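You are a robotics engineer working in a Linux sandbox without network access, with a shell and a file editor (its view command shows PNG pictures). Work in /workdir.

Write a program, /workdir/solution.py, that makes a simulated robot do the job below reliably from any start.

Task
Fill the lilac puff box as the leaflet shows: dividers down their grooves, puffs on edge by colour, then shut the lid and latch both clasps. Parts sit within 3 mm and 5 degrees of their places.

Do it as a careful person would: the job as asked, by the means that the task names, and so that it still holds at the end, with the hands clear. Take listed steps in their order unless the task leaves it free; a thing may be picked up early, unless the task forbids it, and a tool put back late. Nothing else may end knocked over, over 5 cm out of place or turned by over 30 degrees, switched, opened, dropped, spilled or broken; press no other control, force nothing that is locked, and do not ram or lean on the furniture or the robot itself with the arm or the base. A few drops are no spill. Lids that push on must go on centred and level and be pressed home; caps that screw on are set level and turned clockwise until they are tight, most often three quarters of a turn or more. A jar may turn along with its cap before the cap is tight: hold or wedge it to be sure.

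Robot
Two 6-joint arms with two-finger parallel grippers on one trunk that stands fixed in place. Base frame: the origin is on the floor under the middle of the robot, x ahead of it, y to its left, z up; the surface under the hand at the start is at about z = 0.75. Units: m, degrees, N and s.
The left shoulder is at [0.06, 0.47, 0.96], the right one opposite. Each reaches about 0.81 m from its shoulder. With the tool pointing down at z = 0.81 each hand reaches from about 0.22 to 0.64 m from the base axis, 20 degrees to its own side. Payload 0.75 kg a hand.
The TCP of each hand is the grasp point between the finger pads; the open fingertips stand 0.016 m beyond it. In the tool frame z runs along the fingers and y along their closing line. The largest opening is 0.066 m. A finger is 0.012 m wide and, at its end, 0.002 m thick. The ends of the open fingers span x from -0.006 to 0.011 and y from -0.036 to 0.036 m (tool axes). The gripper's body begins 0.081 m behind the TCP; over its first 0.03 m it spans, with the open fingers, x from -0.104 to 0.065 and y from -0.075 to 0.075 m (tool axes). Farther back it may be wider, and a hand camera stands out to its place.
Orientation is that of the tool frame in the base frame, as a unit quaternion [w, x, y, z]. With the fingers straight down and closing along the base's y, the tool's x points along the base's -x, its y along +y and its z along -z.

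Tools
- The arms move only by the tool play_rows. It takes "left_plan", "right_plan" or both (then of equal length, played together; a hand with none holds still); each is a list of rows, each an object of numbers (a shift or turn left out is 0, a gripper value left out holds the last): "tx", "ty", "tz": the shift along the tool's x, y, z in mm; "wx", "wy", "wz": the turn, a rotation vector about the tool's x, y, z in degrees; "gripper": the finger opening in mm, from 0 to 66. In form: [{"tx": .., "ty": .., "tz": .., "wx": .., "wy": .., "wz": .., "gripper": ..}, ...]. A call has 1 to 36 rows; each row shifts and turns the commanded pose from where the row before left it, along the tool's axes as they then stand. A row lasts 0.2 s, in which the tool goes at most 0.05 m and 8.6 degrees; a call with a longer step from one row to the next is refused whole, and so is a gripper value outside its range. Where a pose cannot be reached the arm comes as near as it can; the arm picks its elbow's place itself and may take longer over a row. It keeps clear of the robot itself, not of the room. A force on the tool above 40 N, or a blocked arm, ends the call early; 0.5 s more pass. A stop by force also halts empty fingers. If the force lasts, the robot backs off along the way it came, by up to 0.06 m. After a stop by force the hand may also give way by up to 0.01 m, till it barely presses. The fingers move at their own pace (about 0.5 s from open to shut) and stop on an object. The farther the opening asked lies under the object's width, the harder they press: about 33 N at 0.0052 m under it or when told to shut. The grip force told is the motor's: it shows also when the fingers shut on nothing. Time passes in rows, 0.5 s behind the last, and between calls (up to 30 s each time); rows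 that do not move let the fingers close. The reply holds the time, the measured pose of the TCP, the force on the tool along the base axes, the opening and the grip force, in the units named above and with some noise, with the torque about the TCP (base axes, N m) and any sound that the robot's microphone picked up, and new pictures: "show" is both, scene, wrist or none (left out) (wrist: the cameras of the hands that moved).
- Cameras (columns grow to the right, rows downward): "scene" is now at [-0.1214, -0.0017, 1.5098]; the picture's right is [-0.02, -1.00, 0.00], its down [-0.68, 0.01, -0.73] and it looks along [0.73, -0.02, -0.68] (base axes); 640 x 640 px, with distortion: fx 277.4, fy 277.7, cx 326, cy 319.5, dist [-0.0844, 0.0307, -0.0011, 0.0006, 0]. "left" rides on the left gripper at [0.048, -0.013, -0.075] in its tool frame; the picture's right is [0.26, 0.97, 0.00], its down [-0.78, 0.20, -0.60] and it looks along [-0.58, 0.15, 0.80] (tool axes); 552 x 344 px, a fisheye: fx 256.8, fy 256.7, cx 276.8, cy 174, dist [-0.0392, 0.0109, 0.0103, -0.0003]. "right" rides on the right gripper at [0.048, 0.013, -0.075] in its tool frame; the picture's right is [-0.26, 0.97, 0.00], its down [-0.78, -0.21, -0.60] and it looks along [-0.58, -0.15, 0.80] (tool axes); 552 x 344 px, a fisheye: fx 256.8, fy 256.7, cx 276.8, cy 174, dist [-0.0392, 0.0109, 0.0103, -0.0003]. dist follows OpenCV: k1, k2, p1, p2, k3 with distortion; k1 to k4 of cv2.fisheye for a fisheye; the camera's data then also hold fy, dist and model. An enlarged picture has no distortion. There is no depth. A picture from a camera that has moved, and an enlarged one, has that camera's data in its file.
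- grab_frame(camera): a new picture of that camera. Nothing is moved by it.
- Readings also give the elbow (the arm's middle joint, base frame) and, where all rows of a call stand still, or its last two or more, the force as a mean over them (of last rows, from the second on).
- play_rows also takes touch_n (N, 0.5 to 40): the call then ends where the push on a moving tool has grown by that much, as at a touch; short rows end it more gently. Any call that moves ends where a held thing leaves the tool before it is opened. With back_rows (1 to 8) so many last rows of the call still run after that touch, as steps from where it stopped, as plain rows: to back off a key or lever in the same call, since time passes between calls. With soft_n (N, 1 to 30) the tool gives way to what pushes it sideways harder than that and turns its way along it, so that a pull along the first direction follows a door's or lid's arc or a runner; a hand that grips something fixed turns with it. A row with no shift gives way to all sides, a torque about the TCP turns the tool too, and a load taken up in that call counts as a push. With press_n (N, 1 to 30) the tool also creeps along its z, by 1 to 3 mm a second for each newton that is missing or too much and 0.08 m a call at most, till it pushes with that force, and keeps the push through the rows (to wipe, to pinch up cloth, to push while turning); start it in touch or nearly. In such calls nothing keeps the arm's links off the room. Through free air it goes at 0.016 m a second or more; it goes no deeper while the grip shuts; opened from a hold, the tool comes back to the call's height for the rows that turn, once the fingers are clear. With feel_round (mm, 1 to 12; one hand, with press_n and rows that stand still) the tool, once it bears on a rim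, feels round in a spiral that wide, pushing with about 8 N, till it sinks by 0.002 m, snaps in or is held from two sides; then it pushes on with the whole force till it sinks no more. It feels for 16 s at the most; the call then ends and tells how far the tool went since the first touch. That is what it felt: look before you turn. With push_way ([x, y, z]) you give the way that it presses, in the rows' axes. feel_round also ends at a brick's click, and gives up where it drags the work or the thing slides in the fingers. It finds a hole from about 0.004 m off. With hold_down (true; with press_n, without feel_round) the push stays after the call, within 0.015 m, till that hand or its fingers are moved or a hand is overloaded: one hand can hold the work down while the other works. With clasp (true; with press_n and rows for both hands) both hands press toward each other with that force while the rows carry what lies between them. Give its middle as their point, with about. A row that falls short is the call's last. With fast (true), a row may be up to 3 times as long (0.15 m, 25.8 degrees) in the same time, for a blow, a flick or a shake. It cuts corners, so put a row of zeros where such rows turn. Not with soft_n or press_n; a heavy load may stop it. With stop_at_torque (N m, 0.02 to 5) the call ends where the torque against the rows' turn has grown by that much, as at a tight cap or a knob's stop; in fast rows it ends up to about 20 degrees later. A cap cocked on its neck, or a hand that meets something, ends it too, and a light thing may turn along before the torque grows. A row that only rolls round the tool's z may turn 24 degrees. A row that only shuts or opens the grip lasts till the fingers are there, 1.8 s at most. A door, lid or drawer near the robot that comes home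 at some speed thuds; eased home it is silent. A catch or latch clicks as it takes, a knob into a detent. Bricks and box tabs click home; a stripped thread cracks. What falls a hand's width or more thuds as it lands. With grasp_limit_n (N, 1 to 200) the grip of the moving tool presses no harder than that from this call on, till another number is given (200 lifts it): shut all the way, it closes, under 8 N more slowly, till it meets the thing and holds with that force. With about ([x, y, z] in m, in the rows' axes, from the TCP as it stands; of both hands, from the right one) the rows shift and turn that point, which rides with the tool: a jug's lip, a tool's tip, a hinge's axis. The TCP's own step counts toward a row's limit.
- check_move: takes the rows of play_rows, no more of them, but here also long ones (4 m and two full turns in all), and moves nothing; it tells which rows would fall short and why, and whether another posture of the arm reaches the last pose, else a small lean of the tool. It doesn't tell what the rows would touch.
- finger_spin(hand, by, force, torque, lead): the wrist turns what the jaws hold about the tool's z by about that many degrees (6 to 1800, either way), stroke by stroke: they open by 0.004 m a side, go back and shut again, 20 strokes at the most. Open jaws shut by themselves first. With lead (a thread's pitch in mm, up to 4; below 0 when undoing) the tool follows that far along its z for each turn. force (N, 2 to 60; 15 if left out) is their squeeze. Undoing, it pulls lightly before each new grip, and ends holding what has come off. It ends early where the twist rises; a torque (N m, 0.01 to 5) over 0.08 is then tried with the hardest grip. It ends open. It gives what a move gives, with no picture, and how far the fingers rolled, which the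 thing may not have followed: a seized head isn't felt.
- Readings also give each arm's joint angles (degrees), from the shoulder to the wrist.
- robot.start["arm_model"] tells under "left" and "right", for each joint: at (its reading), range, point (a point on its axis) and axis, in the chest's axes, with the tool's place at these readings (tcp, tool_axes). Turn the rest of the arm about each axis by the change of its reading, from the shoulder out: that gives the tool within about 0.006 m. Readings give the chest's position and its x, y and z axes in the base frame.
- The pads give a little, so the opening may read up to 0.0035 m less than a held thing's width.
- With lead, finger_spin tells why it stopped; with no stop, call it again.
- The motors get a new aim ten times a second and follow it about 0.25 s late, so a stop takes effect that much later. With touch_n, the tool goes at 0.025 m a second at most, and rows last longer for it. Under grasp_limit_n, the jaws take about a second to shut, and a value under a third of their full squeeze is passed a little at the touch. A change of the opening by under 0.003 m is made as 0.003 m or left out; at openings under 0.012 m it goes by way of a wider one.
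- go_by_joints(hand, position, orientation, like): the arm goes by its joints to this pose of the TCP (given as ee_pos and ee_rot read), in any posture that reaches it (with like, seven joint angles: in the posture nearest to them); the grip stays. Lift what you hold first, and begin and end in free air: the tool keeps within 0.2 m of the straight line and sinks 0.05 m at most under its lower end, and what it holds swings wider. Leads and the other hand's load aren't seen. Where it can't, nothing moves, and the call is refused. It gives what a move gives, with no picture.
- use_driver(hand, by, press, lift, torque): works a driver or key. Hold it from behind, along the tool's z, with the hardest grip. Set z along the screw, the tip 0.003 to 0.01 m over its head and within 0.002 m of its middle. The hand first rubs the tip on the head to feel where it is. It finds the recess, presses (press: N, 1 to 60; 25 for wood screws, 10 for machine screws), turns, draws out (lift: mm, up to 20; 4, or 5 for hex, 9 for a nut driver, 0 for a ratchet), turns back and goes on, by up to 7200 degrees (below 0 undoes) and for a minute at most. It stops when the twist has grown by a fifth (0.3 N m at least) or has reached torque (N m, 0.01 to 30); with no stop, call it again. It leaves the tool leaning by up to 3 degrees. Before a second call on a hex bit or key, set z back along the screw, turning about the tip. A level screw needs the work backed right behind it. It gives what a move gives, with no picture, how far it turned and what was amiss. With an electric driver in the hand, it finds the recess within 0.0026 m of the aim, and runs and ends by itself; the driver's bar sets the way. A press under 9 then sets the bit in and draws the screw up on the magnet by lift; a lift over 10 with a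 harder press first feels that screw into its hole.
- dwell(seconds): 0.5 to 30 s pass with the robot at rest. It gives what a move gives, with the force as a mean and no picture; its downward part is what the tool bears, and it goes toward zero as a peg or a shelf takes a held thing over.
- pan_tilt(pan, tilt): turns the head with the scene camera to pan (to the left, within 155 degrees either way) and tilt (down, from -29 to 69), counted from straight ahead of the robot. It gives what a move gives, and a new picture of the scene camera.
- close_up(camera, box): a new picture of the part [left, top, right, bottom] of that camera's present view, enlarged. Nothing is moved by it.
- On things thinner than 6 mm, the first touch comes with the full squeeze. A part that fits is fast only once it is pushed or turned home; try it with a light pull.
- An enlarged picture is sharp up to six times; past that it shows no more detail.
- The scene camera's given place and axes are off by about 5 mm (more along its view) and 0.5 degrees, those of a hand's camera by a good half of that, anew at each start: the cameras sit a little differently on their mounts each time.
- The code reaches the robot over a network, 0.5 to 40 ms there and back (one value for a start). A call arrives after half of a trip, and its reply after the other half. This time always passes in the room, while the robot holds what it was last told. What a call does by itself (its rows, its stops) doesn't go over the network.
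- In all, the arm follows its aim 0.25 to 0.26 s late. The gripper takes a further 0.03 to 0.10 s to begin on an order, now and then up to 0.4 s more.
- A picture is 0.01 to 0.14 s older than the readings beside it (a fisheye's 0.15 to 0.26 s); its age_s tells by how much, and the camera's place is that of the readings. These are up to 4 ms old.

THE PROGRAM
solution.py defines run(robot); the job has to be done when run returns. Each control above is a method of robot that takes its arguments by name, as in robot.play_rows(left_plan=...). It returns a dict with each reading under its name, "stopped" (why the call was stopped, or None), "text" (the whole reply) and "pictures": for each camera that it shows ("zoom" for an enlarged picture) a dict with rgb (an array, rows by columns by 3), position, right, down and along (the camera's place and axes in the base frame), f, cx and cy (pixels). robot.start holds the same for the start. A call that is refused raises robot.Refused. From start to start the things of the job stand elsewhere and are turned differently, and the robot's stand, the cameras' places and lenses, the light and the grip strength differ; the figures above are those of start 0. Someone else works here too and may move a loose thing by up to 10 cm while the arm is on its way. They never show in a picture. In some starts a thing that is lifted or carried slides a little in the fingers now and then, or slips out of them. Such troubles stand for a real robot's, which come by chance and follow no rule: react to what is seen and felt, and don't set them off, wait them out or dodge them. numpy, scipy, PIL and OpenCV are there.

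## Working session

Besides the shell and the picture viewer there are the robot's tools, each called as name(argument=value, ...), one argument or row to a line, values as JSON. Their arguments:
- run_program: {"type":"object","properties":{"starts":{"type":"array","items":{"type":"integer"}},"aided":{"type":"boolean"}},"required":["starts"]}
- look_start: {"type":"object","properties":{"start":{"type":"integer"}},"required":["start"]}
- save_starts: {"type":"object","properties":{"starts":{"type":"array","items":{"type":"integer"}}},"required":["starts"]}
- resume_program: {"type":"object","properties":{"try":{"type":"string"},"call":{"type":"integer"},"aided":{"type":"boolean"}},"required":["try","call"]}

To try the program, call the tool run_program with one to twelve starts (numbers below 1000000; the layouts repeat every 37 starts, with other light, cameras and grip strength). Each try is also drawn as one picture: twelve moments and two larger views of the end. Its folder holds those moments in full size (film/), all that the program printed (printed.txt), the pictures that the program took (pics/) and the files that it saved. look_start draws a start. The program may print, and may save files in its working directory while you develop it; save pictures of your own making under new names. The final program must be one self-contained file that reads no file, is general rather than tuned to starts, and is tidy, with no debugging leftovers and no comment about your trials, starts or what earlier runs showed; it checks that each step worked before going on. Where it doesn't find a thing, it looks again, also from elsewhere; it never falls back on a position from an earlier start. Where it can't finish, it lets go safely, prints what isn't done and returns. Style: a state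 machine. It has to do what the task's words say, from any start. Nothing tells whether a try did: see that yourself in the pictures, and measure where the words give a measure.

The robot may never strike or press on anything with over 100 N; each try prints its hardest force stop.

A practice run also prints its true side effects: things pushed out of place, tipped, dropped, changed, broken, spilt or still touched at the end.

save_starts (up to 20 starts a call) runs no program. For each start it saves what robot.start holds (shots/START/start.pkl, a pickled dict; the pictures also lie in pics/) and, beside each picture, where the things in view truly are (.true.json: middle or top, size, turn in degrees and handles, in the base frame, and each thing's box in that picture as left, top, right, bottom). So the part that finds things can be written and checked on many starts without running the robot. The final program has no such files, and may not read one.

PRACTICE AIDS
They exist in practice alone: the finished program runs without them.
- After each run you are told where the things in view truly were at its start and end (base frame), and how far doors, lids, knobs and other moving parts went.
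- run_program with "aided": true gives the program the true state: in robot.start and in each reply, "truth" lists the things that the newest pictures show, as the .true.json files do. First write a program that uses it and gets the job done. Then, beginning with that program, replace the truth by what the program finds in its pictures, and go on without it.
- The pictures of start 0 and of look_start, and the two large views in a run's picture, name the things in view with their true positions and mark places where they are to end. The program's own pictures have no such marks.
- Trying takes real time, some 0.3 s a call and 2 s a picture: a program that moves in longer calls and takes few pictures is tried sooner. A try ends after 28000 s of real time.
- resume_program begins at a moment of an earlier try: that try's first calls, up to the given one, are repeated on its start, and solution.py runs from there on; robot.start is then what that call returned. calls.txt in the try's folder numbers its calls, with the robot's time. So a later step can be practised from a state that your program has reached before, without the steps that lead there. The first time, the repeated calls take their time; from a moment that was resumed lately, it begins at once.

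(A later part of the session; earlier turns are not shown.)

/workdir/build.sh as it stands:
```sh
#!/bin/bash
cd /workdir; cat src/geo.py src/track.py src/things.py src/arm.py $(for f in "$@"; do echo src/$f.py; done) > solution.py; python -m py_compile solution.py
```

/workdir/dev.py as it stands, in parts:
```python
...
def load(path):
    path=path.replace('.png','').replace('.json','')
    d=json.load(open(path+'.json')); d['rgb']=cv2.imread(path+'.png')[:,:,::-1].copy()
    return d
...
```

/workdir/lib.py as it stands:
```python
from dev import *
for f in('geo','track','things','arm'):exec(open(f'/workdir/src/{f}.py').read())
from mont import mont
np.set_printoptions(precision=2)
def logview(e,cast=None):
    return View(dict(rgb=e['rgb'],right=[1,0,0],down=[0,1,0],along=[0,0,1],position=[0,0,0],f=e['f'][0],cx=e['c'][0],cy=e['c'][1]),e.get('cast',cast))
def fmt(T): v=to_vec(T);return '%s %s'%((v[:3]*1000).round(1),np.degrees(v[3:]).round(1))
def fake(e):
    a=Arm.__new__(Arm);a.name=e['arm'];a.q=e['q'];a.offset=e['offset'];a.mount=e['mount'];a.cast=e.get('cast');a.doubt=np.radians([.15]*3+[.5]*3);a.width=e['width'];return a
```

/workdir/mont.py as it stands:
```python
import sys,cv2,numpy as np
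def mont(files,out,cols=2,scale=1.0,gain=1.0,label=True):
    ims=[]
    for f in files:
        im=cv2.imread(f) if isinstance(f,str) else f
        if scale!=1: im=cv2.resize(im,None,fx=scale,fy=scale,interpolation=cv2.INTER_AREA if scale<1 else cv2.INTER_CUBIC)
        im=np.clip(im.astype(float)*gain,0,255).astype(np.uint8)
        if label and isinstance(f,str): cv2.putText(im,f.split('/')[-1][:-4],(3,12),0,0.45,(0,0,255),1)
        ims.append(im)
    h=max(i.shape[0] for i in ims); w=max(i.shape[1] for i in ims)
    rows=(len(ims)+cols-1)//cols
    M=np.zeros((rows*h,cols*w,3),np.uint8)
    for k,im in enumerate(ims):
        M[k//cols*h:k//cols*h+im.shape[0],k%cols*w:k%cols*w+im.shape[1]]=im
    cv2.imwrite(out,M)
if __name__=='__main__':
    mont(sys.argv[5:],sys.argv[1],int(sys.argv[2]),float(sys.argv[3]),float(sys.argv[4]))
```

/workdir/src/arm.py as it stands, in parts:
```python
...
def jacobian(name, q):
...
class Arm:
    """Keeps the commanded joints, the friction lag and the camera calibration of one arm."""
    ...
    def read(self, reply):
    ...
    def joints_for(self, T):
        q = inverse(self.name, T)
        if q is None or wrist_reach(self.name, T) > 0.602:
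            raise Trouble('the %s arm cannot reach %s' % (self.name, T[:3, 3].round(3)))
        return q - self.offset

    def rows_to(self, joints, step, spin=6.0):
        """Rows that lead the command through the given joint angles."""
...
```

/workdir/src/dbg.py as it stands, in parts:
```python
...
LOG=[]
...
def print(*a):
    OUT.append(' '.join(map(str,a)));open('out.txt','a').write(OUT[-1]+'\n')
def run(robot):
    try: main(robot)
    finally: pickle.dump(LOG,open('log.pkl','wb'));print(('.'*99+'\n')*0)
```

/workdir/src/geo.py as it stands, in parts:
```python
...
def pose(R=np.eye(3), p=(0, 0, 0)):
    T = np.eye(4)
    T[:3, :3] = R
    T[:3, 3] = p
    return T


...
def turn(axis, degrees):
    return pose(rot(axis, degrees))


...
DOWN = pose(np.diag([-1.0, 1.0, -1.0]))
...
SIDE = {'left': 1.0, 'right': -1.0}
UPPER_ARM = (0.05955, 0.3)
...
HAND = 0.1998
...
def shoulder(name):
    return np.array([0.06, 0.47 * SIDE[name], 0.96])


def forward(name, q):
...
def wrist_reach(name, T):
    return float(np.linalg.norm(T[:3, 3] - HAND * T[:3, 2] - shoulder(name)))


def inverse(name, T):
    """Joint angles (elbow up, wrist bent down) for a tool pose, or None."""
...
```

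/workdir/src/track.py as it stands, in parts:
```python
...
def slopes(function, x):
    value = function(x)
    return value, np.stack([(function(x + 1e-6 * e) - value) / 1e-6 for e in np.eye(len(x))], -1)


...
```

View /workdir/v/a.png

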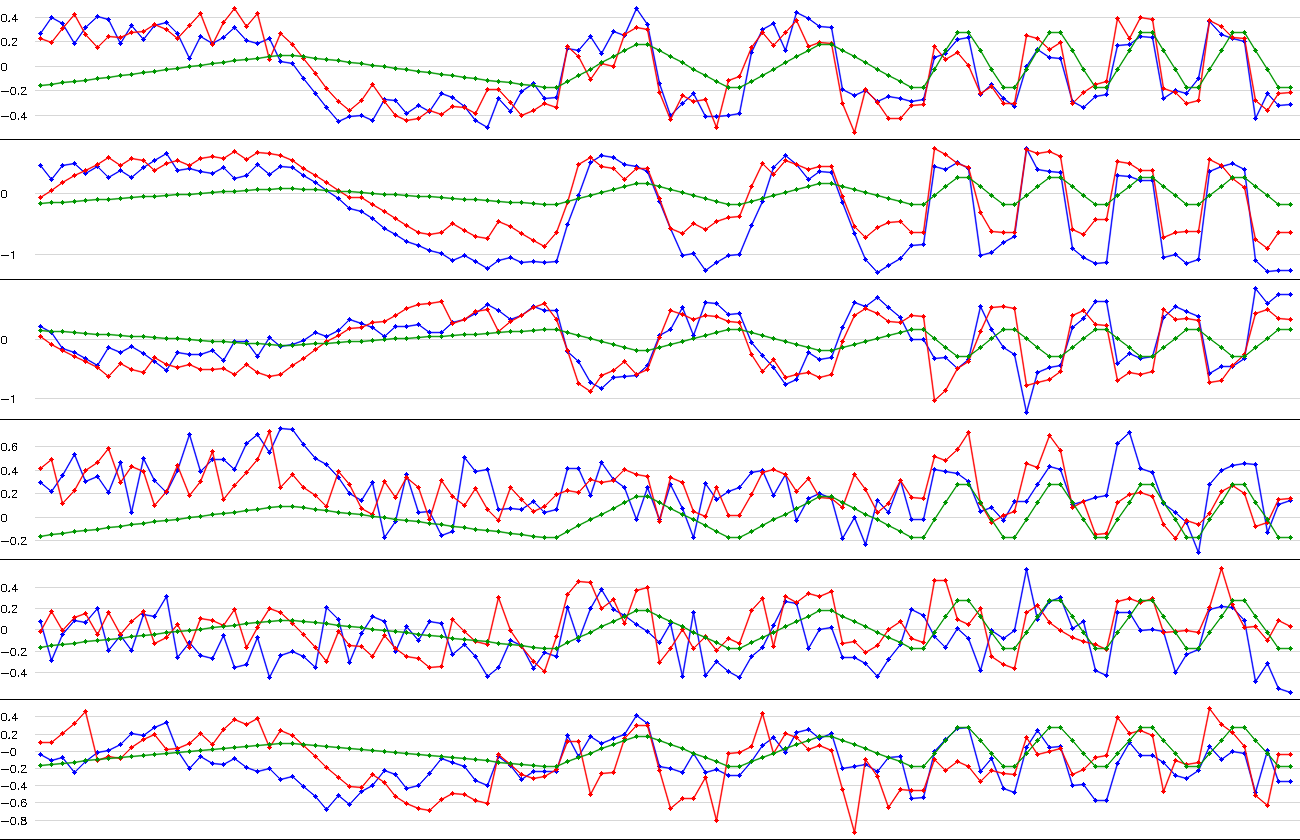

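```bash
cd /workdir && cat > t7.py <<'E'
from lib import *
G=pickle.load(open('runs/011_start0/log.pkl','rb'))
for n in SIDE:
    D=[g for g in G if g[0]==n];c=np.degrees([g[2] for g in D]);q=np.degrees([g[3] for g in D]);tag=np.array([g[1] for g in D])
    dc=np.diff(c,axis=0,prepend=c[:1])[:,0];s=np.sign(dc.round(3));run=np.zeros(len(s))
    for k in range(1,len(s)): run[k]=abs(dc[k])+(run[k-1] if s[k]==s[k-1] else 0)
    m=(run>1.45)&(tag!='wait');lag=c-q;res=lag.copy()
    for z in (1,-1): res[m&(s==z)]-=lag[m&(s==z)].mean(0);print(n,z,lag[m&(s==z)].mean(0))
    for t in np.unique(tag[m]): print(t,res[m&(tag==t)].std(0))
    print(np.corrcoef(res[m].T))
    X=np.array([jacobian(n,np.radians(q[k]))@np.radians(res[k]) for k in np.where(m)[0]]);print('cart',X.std(0)*[1e3,1e3,1e3,57,57,57],q[0])
    w=np.where(tag=='wait')[0];print('wait',(q[w]-q[w-1]).std(0))
    F=np.array([jacobian(n,g[3]).T@np.r_[g[4],g[5]] for g in D]);print('torque/lag',[np.polyfit(lag[:,j],F[:,j],1).round(2) for j in range(6)],[np.corrcoef(lag[:,j],F[:,j])[0,1].round(2) for j in range(6)])
    print(np.diff(q[:20],axis=0).T)
E
python t7.py
```

```text
left 1 [ 0.22  0.43 -0.42  0.39  0.03  0.03]
left -1 [-0.29 -1.09  0.44  0.1  -0.23 -0.25]
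0.12/1 [0.1  0.07 0.2  0.19 0.19 0.15]
0.5/1 [0.11 0.13 0.22 0.18 0.2  0.14]
1.5/1 [0.1  0.12 0.29 0.09 0.21 0.17]
1.5/5 [0.07 0.1  0.16 0.17 0.18 0.13]
[[ 1.   -0.06 -0.06 -0.61  0.04  0.43]
 [-0.06  1.   -0.8  -0.24  0.65  0.03]
 [-0.06 -0.8   1.    0.48 -0.88 -0.32]
 [-0.61 -0.24  0.48  1.   -0.35 -0.6 ]
 [ 0.04  0.65 -0.88 -0.35  1.    0.29]
 [ 0.43  0.03 -0.32 -0.6   0.29  1.  ]]
cart [0.52 0.71 0.7  0.14 0.15 0.14] [-53.61  27.72  76.16   8.47  70.42 -55.81]
wait [0.05 0.05 0.08 0.11 0.06 0.04]
torque/lag [array([0.23, 0.02]), array([0.37, 0.36]), array([-5.02,  0.11]), array([-0.71,  0.16]), array([3.31, 0.22]), array([-0.26, -0.03])] [np.float64(0.38), np.float64(0.53), np.float64(-0.83), np.float64(-0.6), np.float64(0.41), np.float64(-0.66)]
[[-0.01  0.17  0.29 -0.02  0.03  0.14  0.31 -0.03  0.24 -0.    0.1   0.21  0.33 -0.06  0.18  0.07  0.03  0.23  0.14]
 [ 0.34 -0.11  0.09  0.28  0.    0.31 -0.01  0.25 -0.05 -0.    0.01  0.4   0.09  0.16  0.15  0.02  0.31  0.08 -0.08]
 [-0.01  0.15 -0.06 -0.01 -0.01 -0.43 -0.04 -0.22  0.01  0.01  0.04 -0.43 -0.08 -0.12 -0.2   0.06 -0.44 -0.13  0.14]
 [ 0.2  -0.02 -0.06  0.36  0.07  0.25 -0.13  0.54 -0.34  0.31  0.23 -0.07 -0.19  0.43  0.02  0.12  0.2  -0.1   0.05]
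 [ 0.49 -0.13 -0.01  0.13 -0.    0.5  -0.01  0.26 -0.21  0.14 -0.07  0.69 -0.02  0.24  0.15 -0.1   0.42  0.09 -0.13]
 [ 0.19  0.08  0.3  -0.01  0.01  0.11  0.05 -0.01  0.14  0.03  0.07  0.44  0.33 -0.02  0.19  0.13  0.06  0.23  0.16]]
right 1 [ 0.24  0.54 -0.6   0.35  0.2   0.11]
right -1 [-0.29 -0.61  0.41  0.09 -0.08 -0.35]
0.12/1 [0.11 0.12 0.13 0.15 0.18 0.17]
0.5/1 [0.13 0.13 0.11 0.11 0.13 0.24]
1.5/1 [0.09 0.11 0.18 0.15 0.17 0.18]
1.5/5 [0.07 0.1  0.09 0.09 0.1  0.19]
[[ 1.    0.04  0.12 -0.46 -0.09  0.79]
 [ 0.04  1.   -0.69  0.24  0.27  0.07]
 [ 0.12 -0.69  1.   -0.03 -0.75  0.05]
 [-0.46  0.24 -0.03  1.   -0.09 -0.37]
 [-0.09  0.27 -0.75 -0.09  1.   -0.05]
 [ 0.79  0.07  0.05 -0.37 -0.05  1.  ]]
cart [0.52 0.59 0.58 0.13 0.13 0.14] [ 30.62  -1.15 112.24  -0.19  68.39  30.7 ]
wait [0.04 0.08 0.11 0.07 0.11 0.06]
torque/lag [array([-0.55,  0.  ]), array([0.54, 0.24]), array([-4.81, -0.25]), array([-0.86,  0.18]), array([ 3.73, -0.14]), array([-0.24, -0.03])] [np.float64(-0.87), np.float64(0.86), np.float64(-0.94), np.float64(-0.62), np.float64(0.58), np.float64(-0.73)]
[[ 0.16  0.    0.    0.29  0.22  0.03  0.13  0.08  0.11  0.06  0.16  0.19  0.01  0.03  0.37 -0.06  0.01  0.27  0.02]
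 [ 0.   -0.    0.    0.04  0.01  0.01  0.26  0.    0.16  0.28  0.    0.08  0.2   0.    0.08  0.16  0.    0.25  0.01]
 [ 0.02 -0.01 -0.02 -0.04 -0.02  0.04 -0.34 -0.02 -0.06 -0.39 -0.   -0.07 -0.17 -0.03 -0.12 -0.13 -0.03 -0.27  0.01]
 [ 0.04  0.5   0.   -0.05  0.05  0.    0.41 -0.02  0.16  0.42 -0.   -0.1   0.37  0.   -0.14  0.53  0.01  0.01  0.01]
 [-0.06  0.3  -0.01  0.09  0.31 -0.09  0.33 -0.    0.03  0.42  0.06  0.    0.34 -0.15  0.14  0.16 -0.03  0.47 -0.06]
 [ 0.12  0.02  0.   -0.02  0.68  0.07  0.15 -0.01  0.04  0.06  0.29  0.1   0.06  0.01  0.24 -0.05  0.    0.18  0.05]]
```

```bash
cd /workdir
cat > src/x2.py <<'E'

def main(robot):
    L=Arm(robot,'left');R=Arm(robot,'right');rng=np.random.default_rng(1)
    def both(goals,step):
        plans={};q0={}
        for a,g in zip((L,R),goals):
            plans[a.name+'_plan']=a.rows_to([g],step,8)+[{'tx':0.}]*2;a.command=g;q0[a.name]=a.q
        m=max(map(len,plans.values()))
        for p in plans.values(): p+=[{'tx':0.}]*(m-len(p))
        r=robot.play_rows(**plans)
        for a in (L,R):
            a.read(r);LOG.append((a.name,step,a.command.copy(),a.q.copy(),q0[a.name],a.force,np.array(r[a.name+'_ft_torque'])))
    for k in range(16):
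        Ts=[]
        for a in (L,R):
            while True:
                r=rng.uniform(0.28,0.68);az=np.radians(rng.uniform(-65,-5))*SIDE[a.name]
                p=shoulder(a.name)+[r*np.cos(az),r*np.sin(az),rng.uniform(-0.06,0.02)]
                T=pose(p=p)@turn('z',rng.uniform(-25,25))@turn('y',-rng.uniform(0,30))@DOWN
                if wrist_reach(a.name,T)<0.575 and p[1]*SIDE[a.name]>(0.0 if (k%2==0)==(a is L) else 0.27) and p[0]<0.52 and inverse(a.name,T) is not None: break
            Ts.append(T)
        both([a.joints_for(T) for a,T in zip((L,R),Ts)],0.04)
        g0=[a.command.copy() for a in (L,R)]
        for i in range(5):
            d=np.radians(rng.uniform(1.0,1.6,6))*(rng.choice([-1,1],6) if i%2==0 else -np.sign(d))
            both([g+d for g in g0],0.01)
E
./build.sh dbg x2
```

```text
(no output)
```

run_program(
  starts=[0,40,81],
)

```text
start 0: the program ran to its end; ended at 168 s after 96 calls; force stops 0; side effects: none; picture: runs/012_start0/film.png
truly, at the start (base frame, m): lilac puff box middle [0.388, 0.049, 0.779], turned -95.0 degrees; divider middle [0.305, 0.407, 0.785], turned -95.0 degrees; divider middle [0.302, 0.369, 0.785], turned -95.0 degrees; divider middle [0.299, 0.331, 0.785], turned -95.0 degrees; divider middle [0.295, 0.293, 0.785], turned -95.0 degrees; divider middle [0.292, 0.255, 0.785], turned -95.0 degrees; brown cushion puff middle [0.38, -0.189, 0.785], turned 18.0 degrees; brown cushion puff middle [0.504, -0.313, 0.785], turned 18.0 degrees; purple cushion puff middle [0.336, -0.312, 0.785], turned 18.0 degrees; purple cushion puff middle [0.473, -0.214, 0.785], turned 18.0 degrees; pink cushion puff middle [0.428, -0.338, 0.785], turned 18.0 degrees; pink cushion puff middle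 [0.304, -0.213, 0.785], turned 18.0 degrees; yellow cushion puff middle [0.396, -0.238, 0.785], turned 18.0 degrees; yellow cushion puff middle [0.488, -0.264, 0.785], turned 18.0 degrees; green cushion puff middle [0.32, -0.263, 0.785], turned 18.0 degrees; green cushion puff middle [0.412, -0.288, 0.785], turned 18.0 degrees
truly, at the end (base frame, m): lilac puff box middle [0.388, 0.049, 0.779], turned -95.0 degrees; divider middle [0.305, 0.407, 0.785], turned -95.0 degrees; divider middle [0.302, 0.369, 0.785], turned -95.0 degrees; divider middle [0.299, 0.331, 0.785], turned -95.0 degrees; divider middle [0.295, 0.293, 0.785], turned -95.0 degrees; divider middle [0.292, 0.255, 0.785], turned -95.0 degrees; brown cushion puff middle [0.38, -0.189, 0.785], turned 18.0 degrees; brown cushion puff middle [0.504, -0.313, 0.785], turned 18.0 degrees; purple cushion puff middle [0.336, -0.312, 0.785], turned 18.0 degrees; purple cushion puff middle [0.473, -0.214, 0.785], turned 18.0 degrees; pink cushion puff middle [0.428, -0.338, 0.785], turned 18.0 degrees; pink cushion puff middle [0.304, -0.213, 0.785], turned 18.0 degrees; yellow cushion puff middle [0.396, -0.238, 0.785], turned 18.0 degrees; yellow cushion puff middle [0.488, -0.264, 0.785], turned 18.0 degrees; green cushion puff middle [0.32, -0.263, 0.785], turned 18.0 degrees; green cushion puff middle [0.412, -0.288, 0.785], turned 18.0 degrees

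start 40: the program ran to its end; ended at 169 s after 96 calls; force stops 0; side effects: none; picture: runs/012_start40/film.png
truly, at the start (base frame, m): lilac puff box middle [0.416, 0.036, 0.779], turned -102.0 degrees; divider middle [0.476, 0.408, 0.785], turned -83.0 degrees; divider middle [0.481, 0.37, 0.785], turned -83.0 degrees; divider middle [0.485, 0.332, 0.785], turned -83.0 degrees; divider middle [0.49, 0.295, 0.785], turned -83.0 degrees; divider middle [0.495, 0.257, 0.785], turned -83.0 degrees; brown cushion puff middle [0.417, -0.184, 0.785], turned -15.0 degrees; brown cushion puff middle [0.455, -0.356, 0.785], turned -15.0 degrees; purple cushion puff middle [0.313, -0.265, 0.785], turned -15.0 degrees; purple cushion puff middle [0.481, -0.255, 0.785], turned -15.0 degrees; pink cushion puff middle [0.378, -0.335, 0.785], turned -15.0 degrees; pink cushion puff middle [0.34, -0.164, 0.785], turned -15.0 degrees; yellow cushion puff middle [0.404, -0.235, 0.785], turned -15.0 degrees; yellow cushion puff middle [0.468, -0.305, 0.785], turned -15.0 degrees; green cushion puff middle [0.327, -0.214, 0.785], turned -15.0 degrees; green cushion puff middle [0.391, -0.285, 0.785], turned -15.0 degrees
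truly, at the end (base frame, m): lilac puff box middle [0.416, 0.036, 0.779], turned -102.0 degrees; divider middle [0.476, 0.408, 0.785], turned -83.0 degrees; divider middle [0.481, 0.37, 0.785], turned -83.0 degrees; divider middle [0.485, 0.332, 0.785], turned -83.0 degrees; divider middle [0.49, 0.295, 0.785], turned -83.0 degrees; divider middle [0.495, 0.257, 0.785], turned -83.0 degrees; brown cushion puff middle [0.417, -0.184, 0.785], turned -15.0 degrees; brown cushion puff middle [0.455, -0.356, 0.785], turned -15.0 degrees; purple cushion puff middle [0.313, -0.265, 0.785], turned -15.0 degrees; purple cushion puff middle [0.481, -0.255, 0.785], turned -15.0 degrees; pink cushion puff middle [0.378, -0.335, 0.785], turned -15.0 degrees; pink cushion puff middle [0.34, -0.164, 0.785], turned -15.0 degrees; yellow cushion puff middle [0.404, -0.235, 0.785], turned -15.0 degrees; yellow cushion puff middle [0.468, -0.305, 0.785], turned -15.0 degrees; green cushion puff middle [0.327, -0.214, 0.785], turned -15.0 degrees; green cushion puff middle [0.391, -0.285, 0.785], turned -15.0 degrees

start 81: the program ran to its end; ended at 168 s after 96 calls; force stops 0; side effects: none; picture: runs/012_start81/film.png
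truly, at the start (base frame, m): lilac puff box middle [0.402, -0.051, 0.779], turned -104.0 degrees; divider middle [0.481, 0.359, 0.785], turned -96.0 degrees; divider middle [0.478, 0.321, 0.785], turned -96.0 degrees; divider middle [0.474, 0.283, 0.785], turned -96.0 degrees; divider middle [0.47, 0.245, 0.785], turned -96.0 degrees; divider middle [0.466, 0.208, 0.785], turned -96.0 degrees; brown cushion puff middle [0.415, -0.255, 0.785], turned -3.0 degrees; brown cushion puff middle [0.487, -0.415, 0.785], turned -3.0 degrees; purple cushion puff middle [0.33, -0.355, 0.785], turned -3.0 degrees; purple cushion puff middle [0.492, -0.311, 0.785], turned -3.0 degrees; pink cushion puff middle [0.407, -0.411, 0.785], turned -3.0 degrees; pink cushion puff middle [0.335, -0.251, 0.785], turned -3.0 degrees; yellow cushion puff middle [0.412, -0.307, 0.785], turned -3.0 degrees; yellow cushion puff middle [0.49, -0.363, 0.785], turned -3.0 degrees; green cushion puff middle [0.332, -0.303, 0.785], turned -3.0 degrees; green cushion puff middle [0.41, -0.359, 0.785], turned -3.0 degrees
truly, at the end (base frame, m): lilac puff box middle [0.402, -0.051, 0.779], turned -104.0 degrees; divider middle [0.481, 0.359, 0.785], turned -96.0 degrees; divider middle [0.478, 0.321, 0.785], turned -96.0 degrees; divider middle [0.474, 0.283, 0.785], turned -96.0 degrees; divider middle [0.47, 0.245, 0.785], turned -96.0 degrees; divider middle [0.466, 0.208, 0.785], turned -96.0 degrees; brown cushion puff middle [0.415, -0.255, 0.785], turned -3.0 degrees; brown cushion puff middle [0.487, -0.415, 0.785], turned -3.0 degrees; purple cushion puff middle [0.33, -0.355, 0.785], turned -3.0 degrees; purple cushion puff middle [0.492, -0.311, 0.785], turned -3.0 degrees;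 pink cushion puff middle [0.407, -0.411, 0.785], turned -3.0 degrees; pink cushion puff middle [0.335, -0.251, 0.785], turned -3.0 degrees; yellow cushion puff middle [0.412, -0.307, 0.785], turned -3.0 degrees; yellow cushion puff middle [0.49, -0.363, 0.785], turned -3.0 degrees; green cushion puff middle [0.332, -0.303, 0.785], turned -3.0 degrees; green cushion puff middle [0.41, -0.359, 0.785], turned -3.0 degrees
```

```bash
cd /workdir && cat > t8.py <<'E'
from lib import *
def load_of(n,q):
    def h(q):
        T=forward(n,q);e=UPPER_ARM[1]*np.cos(q[1])-UPPER_ARM[0]*np.sin(q[1])
        return np.array([0.6*e+0.6*(T[2,3]-HAND*T[2,2])+0.4*T[2,3]])
    return -slopes(h,q)[1][0]
for d in sorted(glob.glob('runs/012_*')):
  G=pickle.load(open(d+'/log.pkl','rb'))
  for n in SIDE:
    D=[g for g in G if g[0]==n];c,q,q0=(np.degrees([g[i] for g in D]) for i in (2,3,4));st=np.array([g[1] for g in D]);g=np.array([load_of(n,x[3]) for x in D])
    o=''
    for j in range(6):
        m=abs(q-q0)[:,j]>0.4;s=np.sign(q-q0)[m,j];y=(c-q)[m,j];gg=g[m,j]-[0,0.65,0.3,0,0,0][j]
        A=np.c_[s*0+1,s,gg,s*gg] if j in(1,2) else np.c_[s*0+1,s]
        x=np.linalg.lstsq(A,y,rcond=None)[0];r=y-A@x;o+=' %s %.2f'%(x,r.std())
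        if j==1: o+=' fast %.2f'%np.mean((r*s)[st[m]>0.02])
    print(d[-3:],n[0],o)
print(g.mean(0),g.std(0))
E
python t8.py
```

```text
rt0 l  [-0.24  0.25] 0.20 [-0.39  0.75 -1.34  0.89] 0.21 fast 0.02 [-0.36  0.41 -1.21  2.21] 0.22 [0.99 0.  ] 0.56 [0.17 0.08] 0.25 [-0.68  0.19] 0.49
rt0 r  [-0.07  0.24] 0.19 [-0.68  0.76 -2.28  0.99] 0.18 fast -0.11 [-0.05  0.35  4.47 -3.55] 0.33 [0.25 0.08] 0.45 [-0.08  0.08] 0.29 [-0.23  0.23] 0.37
t40 l  [-0.34  0.19] 0.24 [-0.38  0.85 -1.52  1.33] 0.20 fast 0.05 [-0.56  0.41 -1.88  2.76] 0.17 [1.21 0.02] 0.66 [0.35 0.09] 0.18 [-0.77  0.18] 0.58
t40 r  [-0.05  0.19] 0.15 [-0.51  0.78 -1.82  0.98] 0.17 fast -0.01 [-0.11  0.37  2.21 -0.89] 0.23 [-0.13  0.03] 0.46 [0.02 0.08] 0.26 [0.04 0.21] 0.32
t81 l  [-0.31  0.19] 0.27 [-0.17  0.78 -0.99  1.09] 0.23 fast 0.03 [-0.49  0.42  0.41  0.75] 0.24 [0.91 0.  ] 0.69 [0.27 0.08] 0.24 [-0.74  0.22] 0.58
t81 r  [-0.04  0.3 ] 0.20 [-0.67  0.84 -1.58  1.19] 0.21 fast 0.05 [-0.01  0.41  1.86  1.45] 0.35 [0.26 0.09] 0.42 [-0.13  0.08] 0.29 [-0.15  0.16] 0.32
[0.   0.39 0.29 0.01 0.01 0.  ] [0.   0.14 0.01 0.01 0.01 0.  ]
```

```bash
cd /workdir && cat build.sh && wc -l src/*.py && cat src/geo.py
```

```text
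#!/bin/bash
cd /workdir; cat src/geo.py src/track.py src/things.py src/arm.py $(for f in "$@"; do echo src/$f.py; done) > solution.py; python -m py_compile solution.py
  197 src/arm.py
   42 src/dbg.py
   49 src/dev_arm.py
  211 src/geo.py
   15 src/kin_test.py
  243 src/things.py
  176 src/track.py
   42 src/x1.py
   26 src/x2.py
 1001 total
from functools import cached_property

import cv2
import numpy as np
from scipy.spatial.transform import Rotation as Rot

# ---------------------------------------------------------------- rigid motions

def rot(axis, degrees):
    return Rot.from_euler(axis, degrees, degrees=True).as_matrix()


def pose(R=np.eye(3), p=(0, 0, 0)):
    T = np.eye(4)
    T[:3, :3] = R
    T[:3, 3] = p
    return T


def shift(x=0.0, y=0.0, z=0.0):
    return pose(p=(x, y, z))


def turn(axis, degrees):
    return pose(rot(axis, degrees))


def inv(T):
    return pose(T[:3, :3].T, -T[:3, :3].T @ T[:3, 3])


def apply(T, points):
    return np.asarray(points, float) @ T[:3, :3].T + T[:3, 3]


def from_vec(v):
    """Pose from three shifts (m) and a rotation vector (rad)."""
    return pose(Rot.from_rotvec(v[3:6]).as_matrix(), v[:3])


def to_vec(T):
    return np.r_[T[:3, 3], Rot.from_matrix(T[:3, :3]).as_rotvec()]


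def yaw_of(T):
    return float(np.degrees(np.arctan2(-T[0, 1], T[1, 1])))


def flat_pose(x, y, z, yaw):
    return pose(rot('z', yaw), (x, y, z))


def unit(v):
    v = np.asarray(v, float)
    return v / np.linalg.norm(v, axis=-1, keepdims=True)


DOWN = pose(np.diag([-1.0, 1.0, -1.0]))

# ---------------------------------------------------------------- arm kinematics

SIDE = {'left': 1.0, 'right': -1.0}
UPPER_ARM = (0.05955, 0.3)
FOREARM = 0.3
HAND = 0.1998
JOINT_LOW = np.radians([-175, -104, 2, -175, -105, -175])
JOINT_HIGH = np.radians([175, 70, 178, 175, 126, 175])


def shoulder(name):
    return np.array([0.06, 0.47 * SIDE[name], 0.96])


def forward(name, q):
    c, s = np.cos(q), np.sin(q)
    rz = lambda i: np.array([[c[i], -s[i], 0], [s[i], c[i], 0], [0, 0, 1]])
    ry = lambda i: np.array([[c[i], 0, s[i]], [0, 1, 0], [-s[i], 0, c[i]]])
    upper = rz(0) @ ry(1)
    fore = upper @ ry(2)
    tool = fore @ rz(3) @ ry(4) @ rz(5)
    p = shoulder(name) + upper @ [UPPER_ARM[0], 0, UPPER_ARM[1]] + FOREARM * fore[:, 2] + HAND * tool[:, 2]
    return pose(tool, p)


def wrist_reach(name, T):
    return float(np.linalg.norm(T[:3, 3] - HAND * T[:3, 2] - shoulder(name)))


def inverse(name, T):
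    """Joint angles (elbow up, wrist bent down) for a tool pose, or None."""
    w = T[:3, 3] - HAND * T[:3, 2] - shoulder(name)
    upper, bend = np.hypot(*UPPER_ARM), np.arctan2(*UPPER_ARM)
    r, d = np.hypot(w[0], w[1]), np.linalg.norm(w)
    c = (d * d - upper ** 2 - FOREARM ** 2) / (2 * upper * FOREARM)
    if abs(c) > 1:
        return None
    elbow = np.arccos(c)
    q = np.zeros(6)
    q[0] = np.arctan2(w[1], w[0])
    q[1] = np.arctan2(r, w[2]) - np.arctan2(FOREARM * np.sin(elbow), upper + FOREARM * c) - bend
    q[2] = elbow + bend
    M = (rot('z', np.degrees(q[0])) @ rot('y', np.degrees(q[1] + q[2]))).T @ T[:3, :3]
    q[3] = np.arctan2(M[1, 2], M[0, 2])
    q[4] = np.arccos(np.clip(M[2, 2], -1, 1))
    q[5] = np.arctan2(M[2, 1], -M[2, 0])
    return q if np.all(q > JOINT_LOW) and np.all(q < JOINT_HIGH) else None

# ---------------------------------------------------------------- pictures

class View:
    """A picture with its camera model; T is the camera's pose as the robot reads it."""

    def __init__(self, picture, cast=None):
        self.cast = cast
        self.rgb = picture['rgb']
        self.h, self.w = self.rgb.shape[:2]
        axes = np.column_stack([picture[k] for k in ('right', 'down', 'along')])
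        u, _, vt = np.linalg.svd(axes)
        self.T = pose(u @ vt, picture['position'])
        self.f = np.array([picture['f'], picture.get('fy', picture['f'])], float)
        self.c = np.array([picture['cx'], picture['cy']], float)
        self.model = picture.get('model')
        self.dist = np.array(picture.get('dist', ()), float)

    def distort(self, xy):
        r2 = np.sum(xy * xy, -1, keepdims=True)
        k = self.dist
        if self.model == 'fisheye':
            r = np.sqrt(r2) + 1e-12
            t = np.arctan(r)
            return xy / r * t * (1 + t * t * (k[0] + t * t * (k[1] + t * t * (k[2] + t * t * k[3]))))
        if self.model and len(k):
            x, y = xy[..., :1], xy[..., 1:]
            skew = np.concatenate([2 * k[2] * x * y + k[3] * (r2 + 2 * x * x),
                                   k[2] * (r2 + 2 * y * y) + 2 * k[3] * x * y], -1)
            return xy * (1 + r2 * (k[0] + r2 * (k[1] + r2 * k[4]))) + skew
        return xy

    def pixels(self, points):
        """Pixels of points that are given in the camera's own frame."""
        points = np.asarray(points, float)
        return self.distort(points[..., :2] / np.maximum(points[..., 2:], 1e-3)) * self.f + self.c

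    def project(self, points):
        return self.pixels(apply(inv(self.T), points))

    def rays(self, uv):
        """Directions of pixels in the camera's own frame."""
        want = (np.asarray(uv, float) - self.c) / self.f
        xy = want.copy()
        if self.model:
            for _ in range(30):
                gain = 1 + np.sum(xy * xy, -1, keepdims=True) if self.model == 'fisheye' else 1
                xy = xy + (want - self.distort(xy)) * np.sqrt(gain)
        return np.concatenate([xy, np.ones_like(xy[..., :1])], -1)

    def on_plane(self, uv, z):
        d = self.rays(uv) @ self.T[:3, :3].T
        return self.T[:3, 3] + d * (z - self.T[2, 3]) / d[..., 2:]

    @cached_property
    def smooth(self):
        return cv2.GaussianBlur(self.rgb.astype(np.float32), (0, 0), 0.7)

    @cached_property
    def white(self):
        """The colour of the pale table top."""
        rgb = self.smooth[::4, ::4].reshape(-1, 3) + 1
        top = rgb.max(1)
        pale = rgb[rgb.min(1) > 0.8 * top]
        pale = pale if len(pale) > 100 else rgb
        pale = pale[pale.max(1) >= np.percentile(pale.max(1), 60)]
        if self.cast is not None:
            return self.cast * np.median(pale[:, 1]) / self.cast[1]
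        blue = pale[:, 2] / pale[:, 1]
        return np.median(pale[blue <= np.percentile(blue, 60)], 0)

    @cached_property
    def grey(self):
        """Brightness, with the table at 1."""
        return (self.smooth / self.white).max(2)

    @cached_property
    def hidden(self):
        """Where the black robot covers the picture."""
        rgb = self.smooth / self.white
        dark = (self.grey < 0.42) & (self.grey - rgb.min(2) < 0.2 * self.grey + 0.03)
        dark = cv2.morphologyEx(dark.astype(np.uint8), cv2.MORPH_OPEN, np.ones((5, 5), np.uint8))
        return cv2.dilate(dark, np.ones((5, 5), np.uint8)) > 0

    @cached_property
    def tint(self):
        """Logarithms of red and of blue over green, zero on the table and unknown on the robot."""
        logs = np.log(self.smooth / self.white + 0.025)
        tint = (logs[..., [0, 2]] - logs[..., 1:2]).astype(np.float32)
        tint[self.hidden] = np.nan
        return tint

    @cached_property
    def shade(self):
        shade = np.log(self.grey + 0.025).astype(np.float32)
        shade[self.hidden] = np.nan
        return shade

    @cached_property
    def lilac(self):
        return np.ascontiguousarray(self.tint[..., 1])

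    @cached_property
    def wood(self):
        return self.tint[..., 0] - self.tint[..., 1]
```

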